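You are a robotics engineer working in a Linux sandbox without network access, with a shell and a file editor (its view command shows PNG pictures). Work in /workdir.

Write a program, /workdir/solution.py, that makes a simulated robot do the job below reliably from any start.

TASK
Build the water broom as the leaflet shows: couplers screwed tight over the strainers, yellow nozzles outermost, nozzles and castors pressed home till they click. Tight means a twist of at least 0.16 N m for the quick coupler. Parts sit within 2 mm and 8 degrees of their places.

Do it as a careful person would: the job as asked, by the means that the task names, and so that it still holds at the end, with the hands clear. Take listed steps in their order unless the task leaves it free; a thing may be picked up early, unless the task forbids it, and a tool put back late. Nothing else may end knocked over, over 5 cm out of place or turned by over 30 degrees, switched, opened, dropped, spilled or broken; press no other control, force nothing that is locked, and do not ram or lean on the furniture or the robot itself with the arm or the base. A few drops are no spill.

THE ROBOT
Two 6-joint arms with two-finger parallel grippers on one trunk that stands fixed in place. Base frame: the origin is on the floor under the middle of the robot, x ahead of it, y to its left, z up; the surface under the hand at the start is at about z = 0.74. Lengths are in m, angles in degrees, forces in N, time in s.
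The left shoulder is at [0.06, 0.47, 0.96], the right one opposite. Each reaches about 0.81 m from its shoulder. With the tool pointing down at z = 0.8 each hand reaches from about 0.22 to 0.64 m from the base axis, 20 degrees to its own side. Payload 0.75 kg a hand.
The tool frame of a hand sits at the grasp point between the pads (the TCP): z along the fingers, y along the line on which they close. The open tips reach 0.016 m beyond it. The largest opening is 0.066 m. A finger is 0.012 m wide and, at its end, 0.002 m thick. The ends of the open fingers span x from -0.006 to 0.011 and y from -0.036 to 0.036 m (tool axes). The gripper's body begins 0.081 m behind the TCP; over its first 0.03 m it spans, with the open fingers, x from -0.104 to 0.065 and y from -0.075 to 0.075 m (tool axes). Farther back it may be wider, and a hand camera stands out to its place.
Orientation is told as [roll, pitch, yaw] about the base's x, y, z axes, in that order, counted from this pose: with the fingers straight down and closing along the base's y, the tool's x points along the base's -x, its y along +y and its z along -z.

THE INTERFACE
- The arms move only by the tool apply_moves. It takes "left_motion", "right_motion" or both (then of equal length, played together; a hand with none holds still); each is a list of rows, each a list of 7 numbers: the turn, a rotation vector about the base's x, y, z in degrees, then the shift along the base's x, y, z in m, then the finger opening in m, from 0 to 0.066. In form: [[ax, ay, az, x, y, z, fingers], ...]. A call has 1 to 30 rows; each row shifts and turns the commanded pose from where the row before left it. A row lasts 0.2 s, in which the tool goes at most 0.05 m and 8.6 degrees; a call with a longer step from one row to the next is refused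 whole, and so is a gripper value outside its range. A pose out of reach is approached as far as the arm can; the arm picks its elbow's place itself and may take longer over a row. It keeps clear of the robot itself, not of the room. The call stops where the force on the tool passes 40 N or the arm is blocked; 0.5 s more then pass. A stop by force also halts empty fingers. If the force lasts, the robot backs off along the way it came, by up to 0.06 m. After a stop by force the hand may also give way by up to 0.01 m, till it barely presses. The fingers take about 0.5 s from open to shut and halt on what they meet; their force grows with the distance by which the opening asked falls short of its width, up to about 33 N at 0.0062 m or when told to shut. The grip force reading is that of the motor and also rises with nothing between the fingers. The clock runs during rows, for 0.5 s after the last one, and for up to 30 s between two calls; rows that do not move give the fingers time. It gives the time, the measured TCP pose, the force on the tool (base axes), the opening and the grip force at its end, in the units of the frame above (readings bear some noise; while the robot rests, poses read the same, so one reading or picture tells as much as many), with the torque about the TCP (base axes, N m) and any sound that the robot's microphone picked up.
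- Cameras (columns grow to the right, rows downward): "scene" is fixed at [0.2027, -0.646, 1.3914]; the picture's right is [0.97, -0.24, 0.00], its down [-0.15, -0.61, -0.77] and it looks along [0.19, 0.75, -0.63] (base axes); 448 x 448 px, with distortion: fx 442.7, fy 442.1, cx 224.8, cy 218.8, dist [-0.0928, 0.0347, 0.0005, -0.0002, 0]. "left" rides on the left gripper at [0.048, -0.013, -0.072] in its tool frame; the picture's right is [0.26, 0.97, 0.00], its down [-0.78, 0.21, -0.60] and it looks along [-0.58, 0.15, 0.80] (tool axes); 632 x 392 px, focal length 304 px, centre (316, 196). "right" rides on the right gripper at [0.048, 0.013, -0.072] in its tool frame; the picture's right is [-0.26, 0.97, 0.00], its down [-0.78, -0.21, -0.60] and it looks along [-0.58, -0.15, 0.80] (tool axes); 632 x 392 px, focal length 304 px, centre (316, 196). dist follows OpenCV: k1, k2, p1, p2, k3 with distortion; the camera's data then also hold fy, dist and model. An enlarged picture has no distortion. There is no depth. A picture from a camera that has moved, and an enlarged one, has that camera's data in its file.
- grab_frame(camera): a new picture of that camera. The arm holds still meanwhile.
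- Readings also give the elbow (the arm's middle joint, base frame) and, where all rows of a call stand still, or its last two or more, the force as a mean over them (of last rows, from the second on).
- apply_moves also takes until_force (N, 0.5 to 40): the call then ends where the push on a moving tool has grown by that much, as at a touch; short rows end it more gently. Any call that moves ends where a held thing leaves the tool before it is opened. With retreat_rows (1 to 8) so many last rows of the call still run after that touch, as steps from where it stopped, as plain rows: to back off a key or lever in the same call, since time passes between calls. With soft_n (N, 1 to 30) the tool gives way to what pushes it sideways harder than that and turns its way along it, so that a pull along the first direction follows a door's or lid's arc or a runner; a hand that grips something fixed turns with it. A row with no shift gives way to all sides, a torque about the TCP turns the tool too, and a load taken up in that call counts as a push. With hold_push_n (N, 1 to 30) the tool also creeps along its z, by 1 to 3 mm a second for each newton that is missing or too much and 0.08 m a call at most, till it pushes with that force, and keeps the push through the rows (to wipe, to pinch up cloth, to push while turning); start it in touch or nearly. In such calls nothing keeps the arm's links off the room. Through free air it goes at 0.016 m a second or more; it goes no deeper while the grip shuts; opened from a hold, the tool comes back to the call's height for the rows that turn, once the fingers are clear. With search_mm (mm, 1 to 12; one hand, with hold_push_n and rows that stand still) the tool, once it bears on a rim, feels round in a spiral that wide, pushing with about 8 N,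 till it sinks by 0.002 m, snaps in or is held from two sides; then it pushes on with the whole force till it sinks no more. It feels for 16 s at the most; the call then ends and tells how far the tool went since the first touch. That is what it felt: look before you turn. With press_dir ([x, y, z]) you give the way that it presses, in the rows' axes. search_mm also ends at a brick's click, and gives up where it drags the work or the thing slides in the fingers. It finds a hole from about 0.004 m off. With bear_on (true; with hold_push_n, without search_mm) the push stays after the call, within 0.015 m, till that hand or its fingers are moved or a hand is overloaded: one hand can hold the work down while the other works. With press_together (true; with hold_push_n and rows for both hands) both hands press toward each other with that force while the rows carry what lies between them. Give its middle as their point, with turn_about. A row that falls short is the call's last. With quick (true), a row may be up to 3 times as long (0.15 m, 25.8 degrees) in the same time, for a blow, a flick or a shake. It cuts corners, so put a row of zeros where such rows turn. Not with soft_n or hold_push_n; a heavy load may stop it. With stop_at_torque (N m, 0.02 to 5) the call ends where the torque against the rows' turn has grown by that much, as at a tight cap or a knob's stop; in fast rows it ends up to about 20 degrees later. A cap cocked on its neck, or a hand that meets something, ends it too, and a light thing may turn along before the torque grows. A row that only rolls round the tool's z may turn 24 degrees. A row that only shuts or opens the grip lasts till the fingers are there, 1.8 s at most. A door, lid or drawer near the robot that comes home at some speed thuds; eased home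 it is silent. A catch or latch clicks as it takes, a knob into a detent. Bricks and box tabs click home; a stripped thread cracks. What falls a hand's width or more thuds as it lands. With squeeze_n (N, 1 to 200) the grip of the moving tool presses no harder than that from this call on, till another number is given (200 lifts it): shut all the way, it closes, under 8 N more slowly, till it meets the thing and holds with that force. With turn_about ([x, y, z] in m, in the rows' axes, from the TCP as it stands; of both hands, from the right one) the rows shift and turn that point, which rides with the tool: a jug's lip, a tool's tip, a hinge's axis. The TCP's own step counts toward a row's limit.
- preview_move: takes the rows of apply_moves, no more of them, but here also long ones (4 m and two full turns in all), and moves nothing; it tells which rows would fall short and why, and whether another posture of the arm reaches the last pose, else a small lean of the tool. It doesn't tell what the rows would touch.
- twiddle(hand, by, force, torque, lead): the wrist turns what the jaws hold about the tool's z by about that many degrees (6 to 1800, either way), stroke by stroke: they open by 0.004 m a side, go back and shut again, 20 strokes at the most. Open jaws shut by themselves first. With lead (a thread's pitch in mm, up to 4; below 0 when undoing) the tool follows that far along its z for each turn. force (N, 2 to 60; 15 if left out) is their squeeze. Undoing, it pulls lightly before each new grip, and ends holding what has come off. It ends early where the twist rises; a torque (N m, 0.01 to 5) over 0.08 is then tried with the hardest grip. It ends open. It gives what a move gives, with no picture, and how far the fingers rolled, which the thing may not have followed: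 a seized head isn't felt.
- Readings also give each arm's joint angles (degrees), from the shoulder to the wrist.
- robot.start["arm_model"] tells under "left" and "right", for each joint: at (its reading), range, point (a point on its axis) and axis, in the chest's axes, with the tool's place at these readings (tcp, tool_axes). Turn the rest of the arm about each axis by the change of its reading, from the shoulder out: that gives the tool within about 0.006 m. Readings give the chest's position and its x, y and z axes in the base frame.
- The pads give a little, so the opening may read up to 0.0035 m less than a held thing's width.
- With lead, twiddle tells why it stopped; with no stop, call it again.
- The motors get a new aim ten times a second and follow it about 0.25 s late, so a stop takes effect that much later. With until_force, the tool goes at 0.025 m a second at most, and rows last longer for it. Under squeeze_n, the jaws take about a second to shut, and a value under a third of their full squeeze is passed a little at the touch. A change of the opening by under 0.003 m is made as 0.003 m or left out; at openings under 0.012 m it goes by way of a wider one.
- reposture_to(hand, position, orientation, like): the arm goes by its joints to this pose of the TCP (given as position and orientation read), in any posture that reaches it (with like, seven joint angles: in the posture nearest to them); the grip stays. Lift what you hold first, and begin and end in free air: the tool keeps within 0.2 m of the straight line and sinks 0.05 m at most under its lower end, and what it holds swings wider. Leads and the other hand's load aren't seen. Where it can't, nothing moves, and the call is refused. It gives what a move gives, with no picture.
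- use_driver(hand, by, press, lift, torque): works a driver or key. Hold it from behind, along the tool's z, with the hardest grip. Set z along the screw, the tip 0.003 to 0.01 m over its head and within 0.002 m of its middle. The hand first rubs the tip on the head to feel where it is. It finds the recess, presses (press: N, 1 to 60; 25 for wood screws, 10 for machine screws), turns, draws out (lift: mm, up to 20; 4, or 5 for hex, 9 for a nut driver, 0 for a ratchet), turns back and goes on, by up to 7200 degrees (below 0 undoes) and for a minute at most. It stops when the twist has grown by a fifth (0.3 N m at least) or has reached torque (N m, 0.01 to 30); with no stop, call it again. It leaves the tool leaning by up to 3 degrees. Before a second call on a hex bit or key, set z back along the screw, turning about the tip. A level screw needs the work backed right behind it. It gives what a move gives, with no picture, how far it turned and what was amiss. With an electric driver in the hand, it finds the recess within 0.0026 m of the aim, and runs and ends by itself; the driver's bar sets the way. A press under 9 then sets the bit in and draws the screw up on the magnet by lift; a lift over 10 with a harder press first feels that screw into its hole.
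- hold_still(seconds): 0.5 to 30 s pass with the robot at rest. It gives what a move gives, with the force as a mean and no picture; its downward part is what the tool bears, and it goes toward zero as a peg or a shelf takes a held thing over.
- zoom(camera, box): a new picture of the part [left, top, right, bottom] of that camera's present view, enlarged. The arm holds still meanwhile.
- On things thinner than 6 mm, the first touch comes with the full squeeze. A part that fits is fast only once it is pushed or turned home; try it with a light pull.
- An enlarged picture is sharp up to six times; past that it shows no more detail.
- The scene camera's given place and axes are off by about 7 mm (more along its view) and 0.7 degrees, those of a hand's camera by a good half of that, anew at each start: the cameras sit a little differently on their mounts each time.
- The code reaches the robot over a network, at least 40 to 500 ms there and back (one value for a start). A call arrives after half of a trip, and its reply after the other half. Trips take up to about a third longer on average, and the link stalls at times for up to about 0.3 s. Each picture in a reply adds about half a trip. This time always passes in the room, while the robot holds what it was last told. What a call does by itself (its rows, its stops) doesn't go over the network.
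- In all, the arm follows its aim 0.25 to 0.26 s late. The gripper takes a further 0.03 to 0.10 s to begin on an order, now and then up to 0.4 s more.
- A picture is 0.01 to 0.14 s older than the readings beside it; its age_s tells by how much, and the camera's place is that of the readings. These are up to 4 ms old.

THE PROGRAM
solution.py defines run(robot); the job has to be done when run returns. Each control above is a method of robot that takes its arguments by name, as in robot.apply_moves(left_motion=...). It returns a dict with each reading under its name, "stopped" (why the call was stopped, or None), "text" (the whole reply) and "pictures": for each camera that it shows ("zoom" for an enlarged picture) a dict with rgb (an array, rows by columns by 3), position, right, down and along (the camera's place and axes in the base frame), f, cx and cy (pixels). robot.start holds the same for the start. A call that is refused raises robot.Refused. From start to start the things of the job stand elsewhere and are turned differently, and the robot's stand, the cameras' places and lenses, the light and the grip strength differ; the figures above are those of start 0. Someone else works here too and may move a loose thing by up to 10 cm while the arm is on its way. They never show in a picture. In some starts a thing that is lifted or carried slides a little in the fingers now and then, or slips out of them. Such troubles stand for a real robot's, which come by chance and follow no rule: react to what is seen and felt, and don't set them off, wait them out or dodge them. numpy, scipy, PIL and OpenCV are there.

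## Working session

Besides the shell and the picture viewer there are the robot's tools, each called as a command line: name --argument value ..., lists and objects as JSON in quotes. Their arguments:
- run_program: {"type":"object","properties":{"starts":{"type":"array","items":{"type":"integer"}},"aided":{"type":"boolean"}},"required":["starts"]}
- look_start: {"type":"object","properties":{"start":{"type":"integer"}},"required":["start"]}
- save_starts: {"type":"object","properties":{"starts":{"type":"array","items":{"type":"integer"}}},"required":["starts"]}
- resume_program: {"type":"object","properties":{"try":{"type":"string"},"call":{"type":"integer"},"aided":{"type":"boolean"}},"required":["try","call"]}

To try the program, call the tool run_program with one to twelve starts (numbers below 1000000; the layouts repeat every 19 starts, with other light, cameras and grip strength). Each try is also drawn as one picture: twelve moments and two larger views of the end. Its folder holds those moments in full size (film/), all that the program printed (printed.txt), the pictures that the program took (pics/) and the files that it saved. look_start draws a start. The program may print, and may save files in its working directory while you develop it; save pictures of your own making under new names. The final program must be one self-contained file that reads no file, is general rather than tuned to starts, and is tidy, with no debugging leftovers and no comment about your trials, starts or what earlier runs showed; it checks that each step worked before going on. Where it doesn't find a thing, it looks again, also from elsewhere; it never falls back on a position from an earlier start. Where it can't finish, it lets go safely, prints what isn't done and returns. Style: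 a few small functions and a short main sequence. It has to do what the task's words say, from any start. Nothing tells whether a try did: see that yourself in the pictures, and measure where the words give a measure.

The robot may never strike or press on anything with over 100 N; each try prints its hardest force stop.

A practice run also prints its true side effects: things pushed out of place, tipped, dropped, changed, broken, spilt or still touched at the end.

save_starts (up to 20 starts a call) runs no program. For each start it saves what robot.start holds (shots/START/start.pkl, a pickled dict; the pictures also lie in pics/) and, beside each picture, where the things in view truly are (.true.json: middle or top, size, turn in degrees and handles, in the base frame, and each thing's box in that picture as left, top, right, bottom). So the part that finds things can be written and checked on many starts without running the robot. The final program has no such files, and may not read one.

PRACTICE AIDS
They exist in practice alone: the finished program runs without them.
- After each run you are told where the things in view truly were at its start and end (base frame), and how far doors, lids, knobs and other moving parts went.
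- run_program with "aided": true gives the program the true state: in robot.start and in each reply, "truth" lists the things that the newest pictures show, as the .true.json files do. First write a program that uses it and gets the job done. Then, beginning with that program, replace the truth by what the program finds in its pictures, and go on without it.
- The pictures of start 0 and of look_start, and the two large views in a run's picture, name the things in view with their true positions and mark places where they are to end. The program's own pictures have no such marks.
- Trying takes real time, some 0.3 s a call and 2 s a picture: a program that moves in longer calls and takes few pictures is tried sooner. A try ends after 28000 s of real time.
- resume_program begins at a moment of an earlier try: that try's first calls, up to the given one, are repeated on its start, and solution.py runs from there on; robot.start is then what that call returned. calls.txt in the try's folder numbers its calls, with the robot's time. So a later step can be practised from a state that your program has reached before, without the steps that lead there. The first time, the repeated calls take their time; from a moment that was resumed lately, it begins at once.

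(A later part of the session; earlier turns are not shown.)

```bash
cd /workdir && ls && wc -l *.py | tail -50 && cat mk.sh && cat scene.py
```

```text
an1.py
an2.py
an3.py
an4.py
an5.py
an6.py
an7.py
an8.py
arm.py
b.txt
ba.py
bak3
bak5
barcal.py
barcal2.py
barcal3.pkl
barcal3.py
barviews.pkl
build.py
ck.py
dev.py
e1.py
e2.py
e3.py
e4.py
e5.py
e6.py
e7.py
e8.py
e9.py
fing.py
geo.py
k1.py
k2.py
k3.py
lay.py
lg.sh
lib0.py
lib1.py
main.py
mk.sh
models.py
mont.py
ov.py
ov1.py
ov2.py
partcal.py
partcal2.py
partcal3.py
partviews.pkl
partviews2.pkl
pics
plan.py
r1.txt
r4.txt
rec.py
reg1.py
reg2.py
reg_011_start1.pkl
reg_011_start4.pkl
runs
scene.py
see.py
shots
show.py
sm.sh
solution.py
start0
t1.pkl
t1.py
t10.py
t11.py
t12.py
t13.py
t14.py
t15.py
t2.pkl
t2.py
t3.py
t4.py
t5.py
t6.py
t7.py
t8.py
t9.py
task.py
top.py
v
work.py
zooms.pkl
    19 e4.py
    17 e5.py
    34 e6.py
    41 e7.py
     7 e8.py
     8 e9.py
    28 fing.py
   286 geo.py
    24 k1.py
    10 k2.py
    13 k3.py
    15 lay.py
    22 lib0.py
    71 lib1.py
    31 main.py
   115 models.py
    42 mont.py
    21 ov.py
    16 ov1.py
    16 ov2.py
    60 partcal.py
    10 partcal2.py
    21 partcal3.py
   259 plan.py
    42 rec.py
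    29 reg1.py
    25 reg2.py
   225 scene.py
    75 see.py
    13 show.py
  1667 solution.py
    16 t1.py
    23 t10.py
    20 t11.py
     9 t12.py
     6 t13.py
    11 t14.py
    11 t15.py
    23 t2.py
    17 t3.py
    13 t4.py
    17 t5.py
    33 t6.py
    37 t7.py
    17 t8.py
    18 t9.py
   122 task.py
    22 top.py
   322 work.py
  4678 total
#!/bin/bash
cd /workdir && python3 build.py geo.py models.py see.py arm.py scene.py plan.py task.py work.py rec.py "$@" && python3 -c "import ast;ast.parse(open('solution.py').read())"
from arm import *


# ---------------------------------------------------------------- the parts and where they lie

Hold = collections.namedtuple("Hold", "height girth roll")
HEADINGS = np.arange(24) * 15 * DEG


class Kind:
    """A sort of part. sizes are, in mm: its height, the height of the middle of its coloured solids, and the lowest
    that fingertips may reach when it is fitted. holds are the heights and radii at which it can be gripped; it is
    fitted by the first. levels are the heights of its foot over the table: where it meets what takes it, where it
    comes to rest, and when it is home. rolls are the turns about its axis that make it look different."""

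    def __init__(self, name, colour, shape, coloured, sizes, holds, levels, rolls=(0,)):
        self.name, self.colour, self.shape, self.rolls = name, colour, shape, np.array(rolls) * DEG
        self.height, self.middle, self.low = np.array(sizes) * MM
        self.mouth, self.rest, self.home = np.array(levels) * MM
        self.coloured = [shape.corners[k] for k in coloured]
        self.holds = [Hold(height * MM, girth * MM, 0) for height, girth in holds]
        if self.height < 0.04:
            self.holds += [Hold(self.height / 2, self.height / 2, roll * DEG) for roll in (-90, 90)]

    def resting(self, point, azimuth, tilt, roll):
        """Its pose on a level surface with its middle over point."""
        R = turn(UP * azimuth) @ turn(EY * tilt) @ turn(UP * roll)
        return pose(point - R[:, 2] * [1, 1, 0] * self.middle - UP * (np.vstack(self.shape.corners) @ R[2]).min(), R)


STRAINER = Kind("strainer", "blue", strainer_shape(), [1], (20, 15, 11.5), [(16, 6.7), (5, 4.7)], (PORT_TOP, 33.8, 33.8))
COUPLER = Kind("coupler", "brass", coupler_shape(), [0, 1, 2], (35.5, 18, 15), [(26, 12.85), (6.5, 14)],
               (54, 37.6, BAR_TOP), (0, 20, 40))
YELLOW, GREEN = (Kind(colour + " nozzle", colour, nozzle_shape(), [1], (26, 19.5, 15), [(20.5, 10.5), (6, 5.5)],
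                      (68.5, 61.5, 55.5)) for colour in ("yellow", "green"))
SPACER = Kind("spacer", "red", spacer_shape(), [0], (14, 7, 2.5), [(7, 10.9)], (PIN_TOP, BAR_TOP, BAR_TOP))
CASTOR = Kind("castor", "black", castor_shape(), [0, 1, 2], (67, 33, 2), [(11, 10.9), (48, 19), (44, 11.4)],
              (PIN_TOP, 47.6, 46.5), (0, 90, 180, 270))
KINDS = {STRAINER: 4, COUPLER: 4, YELLOW: 2, GREEN: 2, SPACER: 2, CASTOR: 2}
BENCH, SURROUNDINGS = bench_shape(), surroundings_shape()
PLACE = np.eye(4)
TABLE, AREA = ((-0.305, 0.055), (-0.29, 0.44)), ((-0.32, 0.06), (-0.4, 0.46))
NEXT_TABLE = np.array([(x, y, 0) for x in (-0.25, 0.2) for y in (-0.296, -0.5)])
TOPS = (BAR_TOP, -15, 15, -1, 169), (17, -181, -89, 33, 217), (6.3, -36, 36, -1, 190), (0, -999, 999, -1, 999)
POSSIBLE, LIKELY, SURE = 0.55, 0.8, 0.97


def colours(pic, table):
    """A mask for each colour of part, judged against the table's colour under the same light."""
    r, g, b = np.moveaxis(np.log(pic.smooth + 6) - table, 2, 0)
    warm = (g - b > 0.22) & (r - g > -0.4)
    return {"blue": (b - g + 0.6 * (r - g) > 0.3) & (g - r > 0.3), "red": r - g > 0.4, "brass": warm,
            "green": (g - r > 0.75) & (g - b > 0.05), "yellow": warm & (g - b > 0.6),
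            "black": (r < -0.9) & (np.abs(b - g - 0.33) < 0.25) & (np.abs(g - r - 0.3) < 0.25)}


def evidence(pic, kind, T, share, mask, free):
    """How well a fitted pose explains the picture: by its edges, and by the colour within its outline."""
    covered = outline(pic, kind.coloured, T)
    near = outline(pic, kind.shape.corners, T, grow=int(2 * MM * pic.f / T[2, 3]))
    rim = outline(pic, kind.shape.corners, T, grow=int(5 * MM * pic.f / T[2, 3])) & ~near
    inside = (mask & covered & free).sum() / max((covered & free).sum(), 1)
    return share + 0.4 * min(inside, 0.6) - 0.5 * (mask & rim & free).sum() / max((rim & free).sum(), 1)


def fit_part(pics, camera, kind, T, freedom, screens, rough=True):
    """Fits a part, starting from the pose T. Gives the pose, the share of edge points found and their number."""
    centre = pose(UP * kind.height / 2)
    T, share, count, _ = fit(pics, [(kind.shape, inv(centre))], inv(camera) @ T @ centre, freedom, screens, rough)
    return camera @ T @ inv(centre), share, count


def recognise(pic, camera, kinds, point, table, free, screens):
    """The evidence for, kind and pose of the part that an enlarged picture most likely shows over point."""
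    masks, results = colours(pic, table), [(0, None, None)]
    sigma = 1.3 * MM * pic.f / np.linalg.norm(point - camera[:3, 3])

    def try_out(kind, T):
        T, share, count = fit_part([pic], camera, kind, T, spread(8, 2.5), screens)
        if kind is SPACER and T[2, 2] - 0.3 * T[0, 2] < 0:
            T = T @ pose(UP * kind.height, DOWN)
        if count > 40:
            results.append((evidence(pic, kind, inv(camera) @ T, share, masks[kind.colour], free), kind, T))

    def try_tilt(kind, place, tilt, count):
        reach = 0.35 * kind.height + 4 * MM
        shifts = grid((-reach, reach), (-reach, reach), 1.2 * MM + kind.height / 50)
        turns = itertools.product(HEADINGS, kind.rolls) if tilt % 180 else [(0, a) for a in HEADINGS]
        poses = [kind.resting(place, azimuth, tilt * DEG, roll) for azimuth, roll in turns]
        for T in likeliest(pic, camera, kind.shape, poses, shifts, free, count, sigma):
            try_out(kind, T)

    for kind, (tilt, count) in itertools.product(kinds, ((90, 4), (0, 1), (180, 1))):
        try_tilt(kind, point, tilt, count)
    for tilt, kind in itertools.product((70, 110, 50, 130), kinds):
        if max(r[0] for r in results) < 0.88:
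            try_tilt(kind, point * [1, 1, 0], tilt, 2)
    for _ in range(3):
        best, kind, T = max(results, key=lambda r: r[0])
        if kind is None or best > SURE:
            break
        for axis in np.r_[np.eye(3), -np.eye(3)]:
            try_out(kind, about(apply(T, UP * kind.height / 2), T[:3, :3] @ axis * 18 * DEG) @ T)
        if max(r[0] for r in results) < best + 0.03:
            break
    return max(results, key=lambda r: r[0])


class Part:
    """A part at the pose T, with the evidence for it and the tool poses in which taking it has failed."""

    def __init__(self, kind, T, score=1.0):
        self.kind, self.T, self.score, self.seated, self.failed, self.moves = kind, T, score, False, [], 0

    @property
    def centre(self):
        return apply(self.T, UP * self.kind.height / 2)

    def distance(self, point):
        return np.linalg.norm((self.centre - point)[:2])


def support(point):
    """The point of the bar, a plate, the fixture or the table that lies under point."""
    x, y = np.clip([point[0] / MM, abs(point[1]) / MM], -900, 900)
    return np.r_[point[:2], next(z * MM for z, x0, x1, y0, y1 in TOPS if x0 < x < x1 and y0 < y < y1)]


class View:
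    """A picture from a hand's camera. The bench's edges in it show where the camera truly is."""

    def __init__(self, arm, parts):
        self.arm, self.pic = arm, arm.picture()
        self.fingers = (fingers_shape(arm.width), inv(arm.mount), MM)
        self.fixed = [(BENCH, PLACE)] + [(p.kind.shape, p.T) for p in parts if p.seated]
        sway, rng = arm.sway(), np.random.default_rng(0)
        fits = [self.fit_bench([self.pic], arm.tool, sway)]
        while len(fits) < 12 and max(f[0] for f in fits) < 0.7 and fits[0][1] > 100:
            fits.append(self.fit_bench([self.pic], nudged(arm.tool, 1.5 * sway @ rng.normal(size=6)), sway))
        self.share, self.count, tool, information = max(fits, key=lambda f: f[0] * (f[1] > 120))
        self.sure = self.share > 0.62 and self.count > 120
        self.moved = len(fits), gap(tool, arm.tool)
        if self.sure:
            arm.learn(tool, information)

    def fit_bench(self, pics, tool, sway, rough=True, margin=2 * MM):
        """Fits the tool's pose by the bench. Gives the share of edge points found, their number, pose, information."""
        arm, here = self.arm, pose(tool[:3, 3])
        T = inv(tool @ arm.mount) @ here
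        axes = np.kron(np.eye(2), T[:3, :3])
        held = [(arm.held.kind.shape, inv(arm.mount) @ arm.grip, margin)] if arm.held else []
        T, share, count, information = fit(pics, [(shape, inv(here) @ A) for shape, A in self.fixed], T, axes @ sway,
                                           [self.fingers] + held, rough)
        return share, count, here @ inv(T) @ inv(arm.mount), axes.T @ information @ axes

    def refine(self, pic):
        """Sharpens the tool's pose by an enlarged picture."""
        if self.sure:
            self.share, self.count, tool, _ = self.fit_bench([self.pic, pic], self.arm.tool, spread(0.4, 1), False, 0.6 * MM)
            self.arm.learn(tool)

    def free(self, pic):
        return ~outline(pic, self.fingers[0].corners, self.fingers[1], int(pic.f / 70))

    def screens(self, part=None):
        """What may hide a part."""
        things = [(shape, T) for shape, T in self.fixed if part is None or T is not part.T]
        return [self.fingers] + [(shape, inv(self.arm.camera) @ T, -MM) for shape, T in things]

    def table_colour(self):
        pic, T = self.pic, inv(self.arm.camera)
        pts = apply(T, grid(*TABLE, 0.008))
        uv = pic.project(pts[pts[:, 2] > 0.02])
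        uv = uv[pic.inside(uv)]
        bare = self.free(pic) & ~outline(pic, BENCH.corners + SURROUNDINGS.corners, T)
        colour = np.log(np.array([pic.smooth[v, u] for u, v in uv.astype(int) if bare[v, u]]).reshape(-1, 3) + 6)
        if len(colour) > 20:
            self.arm.table = np.median(colour, 0)
        return self.arm.table

    def spots(self):
        """The colours and places of the patches that may be parts."""
        pic, camera = self.pic, self.arm.camera
        T, found = inv(camera), []
        masks = colours(pic, self.table_colour())
        free = self.free(pic) & ~outline(pic, SURROUNDINGS.corners, T)
        for shape, seat in self.fixed[1:]:
            free &= ~outline(pic, shape.corners, T @ seat, 4)
        tops = [corners[corners[:, 2] > 0.016] for corners in BENCH.corners if corners[:, 0].min() < -0.15]
        masks["black"] &= ~outline(pic, BENCH.corners, T, 1) | outline(pic, tops, T)
        masks["green"] &= ~outline(pic, [NEXT_TABLE], T)
        scale = pic.f * MM / camera[2, 3] * 0.85
        for colour, size, least in (("blue", 4, 0.1), ("red", 7, 0.15), ("green", 6, 0.15), ("brass", 8, 0.15),
                                    ("black", 15, 0.13)):
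            blur = cv2.GaussianBlur((masks[colour] & free).astype(np.float32), (0, 0), size * scale)
            for v, u in np.argwhere((blur > least) & (blur == cv2.dilate(blur, np.ones((int(3 * size * scale) | 1,) * 2)))):
                ray = camera[:3, :3] @ pic.ray((u, v))
                hits = [support(camera[:3, 3] + ray * ((z + 14) * MM - camera[2, 3]) / ray[2]) for z, *_ in TOPS]
                point = next(hit for hit, (z, *_) in zip(hits, TOPS) if hit[2] >= z * MM)
                inside = all(lo < x < hi for x, (lo, hi) in zip(point, AREA))
                if inside and ray[2] < -0.7 * np.linalg.norm(ray):
                    found.append((colour, point))
        return found

    def identify(self, kinds, point):
        size = max(kind.height for kind in kinds)
        pic = self.arm.enlarged(self.pic, point + UP * 0.012, 0.6 * size + 0.012)
        return recognise(pic, self.arm.camera, kinds, point, self.arm.table, self.free(pic), self.screens())

    def locate(self, pic, part, poses, freedom, enough=LIKELY):
        """Fits a part to an enlarged picture from the poses in turn. Gives the best fit's evidence and pose."""
        camera, free, best = self.arm.camera, self.free(pic), (0, poses[0])
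        mask = colours(pic, self.arm.table)[part.kind.colour]
        for T in poses:
            T, share, count = fit_part([pic], camera, part.kind, T, freedom, self.screens(part))
            score = evidence(pic, part.kind, inv(camera) @ T, share, mask, free) * (count > 40)
            best = max(best, (score, T), key=lambda b: b[0])
            if score > enough:
                break
        return best

    def shows(self, point, radius):
        """Whether a ball is wholly in sight."""
        uv = self.pic.project(apply(inv(self.arm.camera), point + circle(radius, 0, 12)))
        return self.pic.inside(uv).all() and self.free(self.pic)[tuple(uv.astype(int).T[::-1])].all()
```

```bash
cd /workdir && cat plan.py
```

```text
from scene import *


# ---------------------------------------------------------------- choosing grasps

class Obstacles:
    """The table, the bench and some parts, as convex solids."""

    def __init__(self, parts):
        things = [(BENCH, PLACE), (SURROUNDINGS, PLACE)] + [(p.kind.shape, p.T) for p in parts]
        self.planes = [planes @ inv(T) for shape, T in things for planes in shape.solids]
        corners = [apply(T, c) for shape, T in things for c in shape.corners]
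        self.lo, self.hi = (np.array([f(c, 0) for c in corners]) + d for f, d in ((np.min, -0.012), (np.max, 0.012)))

    def room(self, T, opening, back=0.0):
        """The least room, up to a few mm, that the gripper has at T and as it backs off from there."""
        pts, margin = hand_cloud(round(opening, 4), back)
        pts = apply(T, pts)
        room = np.minimum(pts[:, 2] + MM - margin, 5 * MM).min()
        for k in np.flatnonzero(((self.lo < pts.max(0)) & (self.hi > pts.min(0))).all(1)):
            near = ((pts > self.lo[k]) & (pts < self.hi[k])).all(1)
            if near.any():
                planes = self.planes[k]
                room = min(room, ((pts[near] @ planes[:, :3].T + planes[:, 3]).max(1) - margin[near]).min())
        return room


@functools.lru_cache(None)
def hand_cloud(opening, back):
    """The gripper's points, with those that it sweeps when it backs off, and the margin that each should keep."""
    pts = hand_points(opening)
    margin = 1.5 * MM + 0.03 * (0.016 - pts[:, 2])
    if back:
        return np.r_[pts, pts[::2] - UP * back], np.r_[margin, margin[::2]]
    return pts, margin


Grasp = collections.namedtuple("Grasp", "merit arm tilt G opening")
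Move = collections.namedtuple("Move", "merit part grasp direct")
DEPTHS = 9 * MM, 6.5 * MM, 4 * MM
BACK_OFF = 0.04
HEADINGS = np.arange(24) * 15 * DEG
SEATING_TILTS = np.array([25, 33, 40, 46, 52, 57, 62]) * DEG
CARRYING_TILTS = np.array([0, 15, -15, 30, -30, 45, 55, 70, -70, 90, -90, 110, -110, 125, -125, 135, -135, 145]) * DEG
GOOD, POOR = 2.0, 0.3


def pinching(point, azimuth, tilt, depth):
    """The tool's pose with point so deep between the fingertips."""
    return pose(point, tool_axes(azimuth, tilt)) @ pose(UP * (depth - 0.016))


def grasp_pose(kind, tilt, depth, around=0.0):
    """The tool in the part's frame, tilted against its axis, with the fingertips clear of the part's ends."""
    tips = [tool_axes(around, tilt)[2] @ [x * MM, 0, depth] for x in (-4.3, 6)]
    height = kind.grip
    if abs(tilt) < 70 * DEG:
        height = max(height, kind.low - min(tips))
    elif abs(tilt) > 105 * DEG:
        height = min(height, kind.height - 2.5 * MM - max(tips))
    return pinching(UP * height, around, tilt, depth)


def usable(arm, T):
    """The joints' ease at T and above it, where the tool points down enough."""
    if T[2, 2] > -np.cos(66 * DEG) or abs(T[2, 1]) > 0.45:
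        return -1
    return min(arm.ease(T), arm.ease(shifted(T, UP * 0.05)) + 1, arm.ease(shifted(T, UP * 0.12)) + 5)


def merit(ease, room):
    return min(ease, 12) / 12 + min(room, 4 * MM) / (2 * MM) - 3 * (room < 0)


def grasps(arm, part, obstacles, tilts):
    """The best way to take a part for each of the tilts."""
    kind, T, found = part.kind, part.T, []
    level = np.arctan2(-T[2, 1], -T[2, 0])
    arounds = HEADINGS if abs(T[2, 2]) > 0.8 else level + np.r_[0, 12, -12, 24, -24, 180, 168, 192, 156, 204] * DEG
    if kind is CASTOR:
        arounds = [(side + a) * DEG for a in (0, 10, -10, 20, -20) for side in (-90, 90)]
    for tilt in tilts:
        options = []
        for around in arounds:
            ease = usable(arm, T @ grasp_pose(kind, tilt, DEPTHS[0], around))
            for depth, spare in itertools.product(DEPTHS, (12 * MM, 7 * MM)) if ease > 0 else ():
                G, opening = grasp_pose(kind, tilt, depth, around), 2 * kind.girth + spare
                room = obstacles.room(T @ G, opening, BACK_OFF)
                repeats = sum(np.linalg.norm(gap(T @ G, F)[:3]) < 14 * DEG for F in part.failed)
                worth = merit(ease, room) + (depth + spare / 2 - 15 * MM) / (6 * MM) - 3 * abs((T @ G)[2, 1]) - repeats
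                options.append(Grasp(worth, arm, tilt, G, opening))
                if room > 3 * MM or room < -12 * MM:
                    break
        found += [max(options, key=lambda g: g.merit)] if options else []
    return found


def setting(arm, kind, G, poses, obstacles):
    """The merit of the best of the poses to set a part down in, and that pose."""
    options = [(-99, None)]
    for T in poses:
        ease = usable(arm, T @ G)
        if ease > 0:
            options.append((merit(ease, obstacles.room(T @ G, 2 * kind.girth + 8 * MM, BACK_OFF)) + ease / 100, T))
    return max(options, key=lambda o: o[0])


def seatings(kind, y, step=15):
    """A part's poses on the seat at y. A castor's wheel lies along the bar."""
    turns = (90, -90) if kind is CASTOR else range(0, 360, step)
    return [pose((0, y * MM, kind.home), turn(UP * a * DEG)) for a in turns]


def rests(kind, G, point):
    """The poses in which a part, held with the tool at G, can be left over point: standing or lying."""
    poses = [pose(point, turn(UP * a)) for a in HEADINGS[::2] if kind in (STRAINER, COUPLER, SPACER)]
    closing = 0 if kind is CASTOR else np.arctan2(G[1, 1], G[0, 1])
    return poses + [pose(point + UP * kind.radius - heading(a) * kind.height / 2,
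                         turn(UP * a) @ turn(EY * np.pi / 2) @ turn(UP * (side * np.pi / 2 - closing)))
                    for a in HEADINGS[::2] for side in (-1, 1)]


class Planner:
    """Finds the next move that brings a part of some kind to the seat at y: straight there, by a resting place
    from which it can be taken in a better way or by the other arm, or by first moving a part that is in the way."""

    def __init__(self, arms, parts, kind, y):
        self.arms, self.parts, self.kind, self.y = arms, parts, kind, y

    def tilts(self):
        """For each arm, the tilts with which it can reach the seat."""
        kind, fitted = self.kind, self.round_seat([p for p in self.parts if p.seated])
        arounds = (70 * DEG, 90 * DEG, 110 * DEG) if kind is CASTOR else (0,)
        return {arm: [tilt for tilt in SEATING_TILTS if any(
            setting(arm, kind, grasp_pose(kind, tilt, DEPTHS[0], a), seatings(kind, self.y), fitted)[0] > 0
            for a in arounds)] for arm in self.arms}

    def round_seat(self, parts):
        return Obstacles([p for p in parts if not p.seated or p.distance(EY * self.y * MM) > 0.01])

    def others(self, *parts):
        return [p for p in self.parts if p not in parts]

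    def direct(self, part, others):
        best, obstacles, at_seat = Move(-99, part, None, True), Obstacles(others), self.round_seat(others)
        for arm in self.arms:
            for grasp in grasps(arm, part, obstacles, self.tilts[arm]):
                if 1.1 * grasp.merit + 0.3 > best.merit:
                    worth = setting(arm, self.kind, grasp.G, seatings(self.kind, self.y), at_seat)[0]
                    worth = min(worth, grasp.merit) + 0.1 * (worth + grasp.merit) - 0.5 * grasp.tilt
                    best = max(best, Move(worth, part, grasp, True), key=lambda m: m.merit)
        return best

    def resting_places(self, kind, others):
        """Some level, free places apart from each other, the roomiest first."""
        size, chosen = 0.6 * kind.height + 0.008, []
        places = [support(p) for p in grid((-0.235, -0.1), (-0.2, 0.26), 0.02)]
        flat = [p for p in places if all(support(p + d)[2] == p[2] for d in circle(size, 0, 8))
                and (p[2] == 0 or (p[0] > -0.14 and abs(p[1]) < 0.16 and kind is not CASTOR))]
        space = [min([o.distance(p) - o.kind.height / 2 for o in others] + [0.08]) for p in flat]
        middle = np.mean([arm.root[1, 3] for arm in self.arms])
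        for p, room in sorted(zip(flat, space), key=lambda f: 0.1 * abs(f[0][1] - middle) - f[1]):
            if room > size and all(np.linalg.norm(p - c) > 0.05 for c in chosen):
                chosen.append(p)
        return chosen[:8]

    def rest(self, part, firsts):
        """Of the grasps firsts, the one with which a part can best be left somewhere and taken on from there.
        Gives the merit, the grasp and the pose to leave the part in."""
        others, best = self.others(part), (-99, None, None)
        obstacles = Obstacles(others)
        for point in self.resting_places(part.kind, others):
            onward = {}
            for grasp in firsts:
                for T in rests(part.kind, grasp.G, point) if grasp.merit > best[0] + 0.1 else ():
                    worth = min(grasp.merit, setting(grasp.arm, part.kind, grasp.G, [T], obstacles)[0])
                    if worth > best[0] + 0.1:
                        axis = tuple(T[:3, 2].round(2))
                        if axis not in onward:
                            onward[axis] = self.direct(Part(part.kind, T), others).merit if part.kind is self.kind else 9
                        best = max(best, (min(worth, max(onward[axis], -1 - 3 * part.moves)), grasp, T), key=lambda b: b[0])
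            if best[0] > min(GOOD, max(g.merit for g in firsts) - 0.2):
                break
        return best

    def carrying(self, part, others):
        """A few good grasps to carry a part with."""
        obstacles = Obstacles(others)
        found = [g for arm in self.arms for g in grasps(arm, part, obstacles, CARRYING_TILTS)]
        return sorted(found, key=lambda g: 0.3 * (part.T @ g.G)[2, 2] - g.merit)[:5]

    def relay(self, part):
        firsts = self.carrying(part, self.others(part))
        worth, grasp, _ = self.rest(part, firsts) if firsts else (-99, None, None)
        return Move(worth, part, grasp, False)

    def clearing(self, part):
        """The moves that take a neighbour out of a part's way."""
        for other in self.others(part):
            if not other.seated and other.distance(part.centre) < 0.09:
                freed = max([g.merit for g in self.carrying(part, self.others(part, other))], default=-99)
                if freed > POOR + 0.5:
                    move = self.relay(other)
                    yield move._replace(merit=min(move.merit, freed) - 0.3)

    def best(self):
        def worth(move):
            return move.merit - 0.8 * (not move.direct) - 0.4 * len(move.part.failed) - 2 * (move.part.score < LIKELY)

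        loose = [p for p in self.parts if not p.seated]
        loose = [p for p in loose if p.distance(EY * self.y * MM) < 0.016] or [p for p in loose if p.kind is self.kind]
        moves = [self.direct(part, self.others(part)) if part.kind is self.kind else self.relay(part) for part in loose]
        for part in loose:
            if max(map(worth, moves)) < GOOD - 1:
                moves.append(self.relay(part))
        for part in loose:
            if max(m.merit for m in moves) < POOR:
                moves += self.clearing(part)
        return max((m for m in moves if m.grasp), key=worth, default=None)


# ---------------------------------------------------------------- choosing how to turn a coupler

TURNING_OPENING = 0.037


class Sweep:
    """The headings lo to hi, in degrees, through which an arm can swing round a coupler that it holds at point.
    It comes and goes at the heading door."""

    def __init__(self, arm, point, tilt, depth):
        self.arm, self.point, self.tilt, self.depth = arm, point, tilt, depth
        self.lo = self.hi = self.door = None

    def at(self, azimuth, sunk=0.0):
        return pinching(self.point - UP * sunk, azimuth * DEG, self.tilt * DEG, self.depth)

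    def path(self, start, end, sunk=0.0):
        steps = np.linspace(0, 1, int(abs(end - start) / 8) + 2)[1:]
        return [self.arm.joints(self.at(start + k * (end - start), k * sunk)) for k in steps]


def sweeps(arms, point, depth, ease, obstacles):
    for arm, tilt in itertools.product(arms, range(30, 67, 4)):
        sweep = Sweep(arm, point, tilt, depth)

        def clear(azimuth, back=0.0):
            T = sweep.at(azimuth)
            return arm.ease(T) > ease and obstacles.room(T, TURNING_OPENING, back) > -1.5 * MM

        for good, azimuths in itertools.groupby(range(-120, 121, 4), clear):
            azimuths = list(azimuths)
            doors = {a: min(usable(arm, sweep.at(a)), 14) - abs(a) / 30 for a in azimuths if good and clear(a, BACK_OFF)
                     and usable(arm, sweep.at(a)) > 1 and arm.ease(sweep.at(a) @ pose(-UP * BACK_OFF)) > 3}
            if doors:
                found = Sweep(arm, point, tilt, depth)
                found.lo, found.hi, found.door = azimuths[0], azimuths[-1], max(doors, key=doors.get)
                yield found
```

```bash
cd /workdir && cat work.py main.py
```

```text
from task import *


# ---------------------------------------------------------------- handling the parts

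FAIR = 0.72
PITCH, TURNS, TIGHT = 1.41 * MM, 3.15, 0.28
PUSHES = 8, 15, 21, 27, 33


def tolerance(turning, shifting, rising=None):
    return np.r_[np.array([1, 1, 3]) * turning * DEG, np.array([shifting, shifting, rising or shifting]) * MM]


def offset(T, seat):
    """How far beside and above seat a part at T is, and how much it leans against it."""
    return np.linalg.norm((T - seat)[:2, 3]), T[2, 3] - seat[2, 3], angle(T[:3, 2], seat[:3, 2])


def back_off(arm, opening):
    arm.follow([opening] + arm.line(arm.tool @ pose(-UP * BACK_OFF), 0.01), rest=True, onward=True)


def push_home(arm, T, point):
    """Presses harder and harder at T till there is a click, and tells whether there was."""
    before = arm.clicks
    for force in PUSHES:
        arm.bear(T, point, force)
        say('  push', force, np.array(arm.reply[arm.hand + '_force']), gap(arm.tool, T) * U6, arm.reply.get('heard'))
        if arm.clicks > before:
            break
    arm.bear(T, point, 0)
    return arm.clicks > before


class Job(Survey):
    def look_at(self, arm, part):
        """The evidence for a part near its last known place, and its pose."""
        kind, view = part.kind, View(arm, self.parts)
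        pic = arm.enlarged(view.pic, part.centre, 0.6 * kind.height + 0.012)
        rolls = kind.rolls if kind is COUPLER else [0]
        score, T = view.locate(pic, part, [part.T @ pose(R=turn(UP * a)) for a in rolls], spread(4, 4), np.inf)
        say('  look', kind.name, round(float(score), 2), gap(T, part.T) * U6, 'at', T[:3, 3] * 1e3, T[:3, 2] * 10, 'bench', view.sure, round(float(view.share), 2), view.count, view.moved[0], view.moved[1] * U6)
        if score < LIKELY and not part.seated:
            anew, _, pose_ = recognise(pic, arm.camera, [kind], support(part.centre), arm.table, view.free(pic), view.screens())
            say('  anew', round(float(anew), 2), pose_ is not None and gap(pose_, part.T) * U6)
            if anew > score + 0.05:
                return anew, pose_
        return score, T

    def inspect(self, arm, point=None):
        """Sees where the camera is and how the held part lies in the fingers. Gives the evidence for that."""
        part, kind = arm.held, arm.held.kind
        if arm.width < kind.girth:
            arm.held = None
            self.forget(part, arm.tool[:3, 3], (part.centre + arm.tool[:3, 3]) / 2)
            raise Mishap(f"the {kind.name} slipped out of the fingers")
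        view = View(arm, self.parts)
        middle, radius = apply(arm.tool @ arm.grip, UP * kind.height / 2), 0.5 * kind.height + 0.008
        if point is not None:
            middle, radius = (middle + point) / 2, radius + np.linalg.norm(middle - point) / 2
        pic = arm.enlarged(view.pic, middle, radius)
        slides = [shifted(about(UP * 0.008, EY * a * DEG), np.array([x, 0, z]) * MM)
                  for a, x, z in itertools.product((0, -20, 20), (0, -6, 6), (0, -6, 6))]
        freedom = np.kron(np.eye(2), inv(arm.mount)[:3, :3]) * np.r_[np.array([1.5, 6, 1.5]) * DEG, 3 * MM, 0.7 * MM, 3 * MM]
        score, T = view.locate(pic, part, [arm.tool @ slide @ arm.grip for slide in slides], freedom, FAIR)
        say('  inhand', round(float(score), 2), gap(inv(arm.tool) @ T, arm.grip) * U6, 'w', round(arm.width * 1e3, 1), 'bench', view.sure, round(float(view.share), 2), view.count, view.moved[0], view.moved[1] * U6)
        if score > POSSIBLE:
            arm.grip = inv(arm.tool) @ T
        if point is not None:
            view.refine(pic)
        return score

    def pick(self, move, least):
        """Takes a part, once it is seen from close by with the evidence least."""
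        part, grasp = move.part, move.grasp
        arm, kind, planned = grasp.arm, part.kind, part.T
        part.failed.append(planned @ grasp.G)
        self.go(arm, planned @ grasp.G @ pose(-UP * BACK_OFF), grasp.opening)
        score, part.T = self.look_at(arm, part)
        if score < least:
            part.T = planned
            self.forget(part)
            raise Mishap(f"the {kind.name} is no longer where it was")
        goal = (part.T if kind is CASTOR else frame(part.T[:3, 3], part.T[:3, 2], planned[:3, 0])) @ grasp.G
        part.score, change = max(score, part.score), gap(goal, planned @ grasp.G)
        if np.linalg.norm(change[:3]) > 15 * DEG or np.linalg.norm(change[3:]) > 0.008:
            part.failed.pop()
            raise Mishap(f"the {kind.name} lies otherwise than it was seen")
        arm.follow(arm.line(goal, 0.008), rest=True)
        arm.settle(goal, tolerance(3, 1.2), 3)
        say('  settled', gap(goal, arm.tool) * U6, np.array(arm.reply[arm.hand + '_force']))
        if np.linalg.norm(gap(goal, arm.tool)[3:]) < 4 * MM:
            arm.follow([2 * kind.girth + 3 * MM, 2 * kind.girth - MM, 0.0])
        say('  width', round(arm.width * 1e3, 1), 'want', round(2e3 * kind.girth, 1))
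        if not -6 * MM < arm.width - 2 * kind.girth < 1.2 * MM:
            back_off(arm, grasp.opening)
            raise Mishap(f"the fingers did not get hold of the {kind.name}")
        arm.held, arm.grip = part, inv(arm.tool) @ part.T
        arm.grip[1, 3] -= apply(arm.grip, UP * kind.grip)[1]
        arm.follow(arm.line(shifted(arm.tool, UP * 0.03), 0.01))
        if self.inspect(arm) < POSSIBLE:
            raise Mishap(f"the {kind.name} lies badly in the fingers")
        part.failed.clear()

    def let_go(self, arm):
        part = arm.held
        part.T, arm.held = arm.tool @ arm.grip, None
        back_off(arm, 2 * part.kind.girth + 9 * MM)

    def put_down(self, arm, planner):
        """Leaves the held part at a free place from which it can be taken well."""
        part = arm.held
        worth, _, T = planner.rest(part, [Grasp(9, arm, 0, inv(arm.grip), 0)])
        if T is None:
            raise Stuck(f"there is no place to put the {part.kind.name} down")
        say('put down', part.kind.name, T[:3, 3] * 1e3, T[:3, 2], round(worth, 2))
        self.go(arm, shifted(T, UP * 0.02) @ inv(arm.grip))
        self.inspect(arm)
        arm.settle(shifted(T, UP * 0.006) @ inv(arm.grip), tolerance(2, 2), 2)
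        arm.follow(arm.line(shifted(T, -UP * 0.002) @ inv(arm.grip), 0.003), rest=True)
        say('  down', gap(arm.tool @ arm.grip, T) * U6, np.array(arm.reply[arm.hand + '_force']))
        self.let_go(arm)
        part.moves += 1

    def insert(self, arm, planner):
        """Sets the held part into or over what takes it. Gives the pose that it has when it is home."""
        kind, obstacles = arm.held.kind, planner.round_seat(planner.others(arm.held))
        worth, seat = setting(arm, kind, inv(arm.grip), seatings(kind, planner.y, 5), obstacles)
        if worth < -3.5:
            raise Mishap(f"the {kind.name} cannot be fitted as it lies in the fingers")
        mouth = shifted(seat, UP * (kind.mouth - kind.home))
        self.go(arm, shifted(mouth, UP * 0.02) @ inv(arm.grip))
        for _ in range(8):
            if self.inspect(arm, mouth[:3, 3] - UP * 0.004) < POSSIBLE:
                break
            aside, above, lean = offset(arm.tool @ arm.grip, mouth)
            say('  foot', ((arm.tool @ arm.grip) - mouth)[:3, 3] * 1e3, 'lean', round(lean / DEG, 1), np.array(arm.reply[arm.hand + '_force']))
            if aside < 4 * MM and above < 0.7 * (kind.rest - kind.mouth):
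                return seat
            if aside > 3 * MM or above > -2 * MM:
                if above < 1.5 * MM:
                    arm.follow(arm.line(shifted(arm.tool, UP * (5 * MM - above)), 0.005))
                above = 3 * MM
            goal = shifted(mouth, UP * above) @ inv(arm.grip)
            arm.settle(goal, tolerance(1.5, 1, 1.5), 4)
            say('  aligned', gap(goal, arm.tool) * U6)
            if aside < 9 * MM and lean < 8 * DEG:
                arm.seek()
        raise Mishap(f"the {kind.name} did not go onto its seat")

    def check_seat(self, arm, part, seat, level):
        """Looks whether a part that was let go sits on its seat, at most 2 mm over the height level."""
        score, T = self.look_at(arm, part)
        aside, above, lean = offset(T, seat)
        if score < POSSIBLE:
            self.forget(part)
            raise Mishap(f"the {part.kind.name} is not on its seat")
        if aside > 3 * MM or T[2, 3] > level + 2 * MM or lean > 8 * DEG:
            part.T = T
            raise Mishap(f"the {part.kind.name} does not sit right")
        part.T, part.seated = frame(seat[:3, 3] + UP * max(above, 0), UP, T[:3, 0]), True

    def click(self, arm, seat, before):
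        """Presses the held part home, in the grip and, if that will not do, with the shut fingers on its top."""
        part, T = arm.held, arm.tool @ arm.grip
        T = frame(np.r_[T[:2, 3], seat[2, 3]], UP, T[:3, 0])
        clicked = arm.clicks > before or push_home(arm, T @ inv(arm.grip), T[:3, 3])
        self.let_go(arm)
        if not clicked:
            self.check_seat(arm, part, seat, part.kind.rest)
        part.T, part.seated = seat, True
        axes = arm.tool[:3, :3]
        for _ in range(3):
            if clicked:
                score, T = self.look_at(arm, part)
                if score < FAIR or offset(T, seat)[1] < 2.5 * MM:
                    return
            top = apply(seat, (3 * MM * (part.kind is CASTOR), 0, part.kind.height))
            T = pose(top - 2 * MM * unit(axes[:, 2] * [1, 1, 0]), axes) @ pose(-np.array([6, 0, 16]) * MM)
            self.go(arm, shifted(T, UP * 0.02), 0.0)
            View(arm, self.parts)
            arm.settle(shifted(T, UP * (part.kind.rest - part.kind.home + 3 * MM)), tolerance(2, 1, 1.5))
            clicked = push_home(arm, T, top) or clicked
            arm.follow(arm.line(shifted(T, UP * 0.015), 0.01) + [0.04] + [arm.joints(T @ pose(-UP * BACK_OFF))], True, True)
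        if not clicked:
            raise Stuck(f"the {part.kind.name} did not click home")

    def sweeps(self, part, height, depth, ease):
        obstacles = Obstacles([p for p in self.parts if p.distance(part.centre) > 0.01])
        return list(sweeps(self.arms, np.r_[part.T[:2, 3], height], depth, ease, obstacles))

    def see_coupler(self, arm, part):
        score, T = self.look_at(arm, part)
        if score < POSSIBLE or offset(T, part.T)[0] > 6 * MM:
            raise Mishap("the coupler is not seen on its port")
        part.T = frame(T[:3, 3], UP, T[:3, 0])

    def enter(self, sweep, part, azimuth):
        """Brings the open fingers round a coupler."""
        arm = sweep.arm
        self.go(arm, sweep.at(sweep.door) @ pose(-UP * BACK_OFF), TURNING_OPENING)
        self.see_coupler(arm, part)
        sweep.point = np.r_[part.T[:2, 3], sweep.point[2]]
        arm.follow(arm.line(sweep.at(sweep.door), 0.008) + sweep.path(sweep.door, azimuth), rest=True)

    def leave(self, sweep, azimuth):
        arm, door = sweep.arm, sweep.at(sweep.door)
        arm.follow([TURNING_OPENING] + sweep.path(azimuth, sweep.door) + arm.line(door @ pose(-UP * BACK_OFF), 0.01, door),
                   rest=True, onward=True)

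    def spin(self, part, turns):
        """Turns a coupler clockwise by its sleeve, stroke by stroke; at the thread's end the fingers slip."""
        sweep = max(self.sweeps(part, min(part.T[2, 3], COUPLER.rest) + 0.0245, DEPTHS[0], 4.5), default=None,
                    key=lambda s: min(s.hi - s.lo, 130) - abs(s.tilt - 42) + 15 * (not s.arm.parked))
        if sweep is None or sweep.hi - sweep.lo < 20:
            raise Stuck("there is no room to turn the coupler")
        arm, span = sweep.arm, min(sweep.hi - sweep.lo, 120)
        start = (sweep.hi + sweep.lo + span) / 2
        say('spin', arm.hand, 'tilt', sweep.tilt, sweep.lo, sweep.hi, 'door', sweep.door, 'turns', round(turns, 2))
        self.enter(sweep, part, start)
        for stroke in range(int(np.ceil(turns * 360 / (span - 2)))):
            if stroke:
                arm.follow([TURNING_OPENING] + sweep.path(start - span, start), rest=True, onward=True)
            arm.settle(sweep.at(start), tolerance(2, 1.5), 2)
            arm.follow([0.0] + sweep.path(start, start - span, 1.5 * MM), onward=True)
            say('  stroke', stroke, 'w', round(arm.width * 1e3, 1), 'twist', round(arm.twist(sweep.point), 2), np.array(arm.reply[arm.hand + '_force']), np.array(arm.reply[arm.hand + '_torque']) * 100, gap(arm.tool, sweep.at(start - span)) * U6)
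        self.leave(sweep, start - span)
        self.see_coupler(arm, part)

    def tighten(self, part):
        """Takes a coupler by two flats of its hexagon and turns it on. Tells whether it took the full twist."""
        flats = np.arctan2(part.T[1, 0], part.T[0, 0]) / DEG + np.arange(-270, 271, 60)
        options = [(late / 16 + abs(s.tilt - 48) / 15 + abs(a - s.door) / 100 + 0.7 * s.arm.parked
                    - min(s.arm.ease(s.at(a - late - 6)), 10) / 5, s, a - late)
                   for s in self.sweeps(part, 0.0435, DEPTHS[1], 2) for a in flats for late in (0, 6, 12, 18, 24)
                   if s.lo + 10 <= a - late <= s.hi]
        if not options:
            raise Stuck("there is no room to tighten the coupler")
        _, sweep, start = min(options, key=lambda o: o[0])
        arm = sweep.arm
        say('tighten', arm.hand, 'tilt', sweep.tilt, sweep.lo, sweep.hi, 'door', sweep.door, 'start', round(start), 'flat', round(flats[5]))
        self.enter(sweep, part, start)
        arm.follow(sweep.path(start, start - 7), onward=True)
        friction = arm.twist(sweep.point)
        arm.follow(sweep.path(start - 7, start), rest=True)
        arm.settle(sweep.at(start), tolerance(1.5, 1.2), 3)
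        arm.follow([0.0], onward=True)
        say('  hex', 'friction', round(friction, 2), 'w', round(arm.width * 1e3, 1), 'twist', round(arm.twist(sweep.point), 2))
        for azimuth in start - 2.5 * np.arange(1, 8):
            arm.follow(sweep.path(azimuth + 2.5, azimuth), onward=True)
            twist = arm.twist(sweep.point) - friction
            say('  hex', round(azimuth), 'w', round(arm.width * 1e3, 1), 'twist', round(twist, 2), np.array(arm.reply[arm.hand + '_force']), gap(arm.tool, sweep.at(azimuth)) * U6)
            if twist > TIGHT:
                break
        self.leave(sweep, azimuth)
        return twist > TIGHT

    def screw(self, part):
        turns = TURNS
        for _ in range(6):
            try:
                self.spin(part, turns)
                left = (part.T[2, 3] - COUPLER.home) / PITCH
                if left < 0.8 and self.tighten(part):
                    part.T[2, 3] = COUPLER.home
                    return
                turns = np.clip(left + 0.3, 0.6, TURNS)
            except Mishap as mishap:
                print(f"{mishap}; trying again")
        raise Stuck("the coupler could not be screwed tight")

    def attempt(self, kind, y, least):
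        """Makes one move toward fitting a part of the kind at y, and tells whether the part is fitted now."""
        planner = Planner(self.arms, self.parts, kind, y)
        for arm in self.arms:
            if arm.held:
                self.put_down(arm, planner)
        if self.hints or not any(p.kind is kind and not p.seated and p.score > LIKELY for p in self.parts):
            self.hunt([kind])
        move = planner.best()
        if move is None or move.merit < -4.5:
            for part in self.parts:
                part.failed, part.moves = [], 0
            raise Mishap(f"no {kind.name} was found that can be taken")
        part, arm = move.part, move.grasp.arm
        say('move', part.kind.name, part.centre * 1e3, part.T[:3, 2], arm.hand, 'tilt', round(move.grasp.tilt / DEG), 'direct', move.direct, 'merit', round(move.merit, 2))
        self.pick(move, least)
        if not move.direct:
            return False
        clicks = arm.clicks
        seat = self.insert(arm, planner)
        if kind in (YELLOW, GREEN, CASTOR):
            self.click(arm, seat, clicks)
            return True
        self.let_go(arm)
        self.check_seat(arm, part, seat, kind.rest)
        if kind is COUPLER:
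            self.screw(part)
        return True

    def mount(self, kind, y):
        for tries in range(14):
            try:
                if self.attempt(kind, y, max(FAIR - 0.025 * tries, POSSIBLE)):
                    return
            except Mishap as mishap:
                say('MISHAP', mishap)
                print(f"{mishap}; trying again")
        raise Stuck(f"a {kind.name} could not be fitted")

    def stand_clear(self):
        """Puts down what is held and takes both hands away."""
        for arm in self.arms:
            if arm.held:
                try:
                    self.put_down(arm, Planner(self.arms, self.parts, None, 0))
                except Stuck as why:
                    print(why)
        for arm in self.arms:
            if not arm.parked:
                self.park(arm)
def steps(job):
    """The leaflet's steps in order, each a kind of part and its place along the bar. The ports nearest to the
    robot's middle come first, so that a hand can come in from the free side."""
    middle = np.mean([arm.root[1, 3] for arm in job.arms])
    ports = sorted(PORTS, key=lambda y: abs(y * MM - middle))
    return ([(STRAINER, y) for y in ports] + [(COUPLER, y) for y in ports]
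            + [(YELLOW if y in (PORTS[0], PORTS[-1]) else GREEN, y) for y in ports]
            + [(SPACER, y) for y in PINS] + [(CASTOR, y) for y in PINS])


def run(robot):
    job = begin(robot, RESUME)
    to_do = steps(job)
    try:
        if not RESUME:
            job.find_bench()
            job.hunt(KINDS)
            job.to_do = steps(job)
        to_do = job.to_do
        while to_do:
            checkpoint(job, 16 - len(to_do))
            job.mount(*to_do[0])
            to_do.pop(0)
    except (Stuck, robot.Refused) as why:
        say('STUCK', why)
        print(f"Stopped: {why}. Not done:", ", ".join(f"{kind.name} at {y:.0f} mm" for kind, y in to_do))
    job.stand_clear()
    say('END', len(to_do), REC.time, 'cpu', time.process_time())


RESUME = None
```

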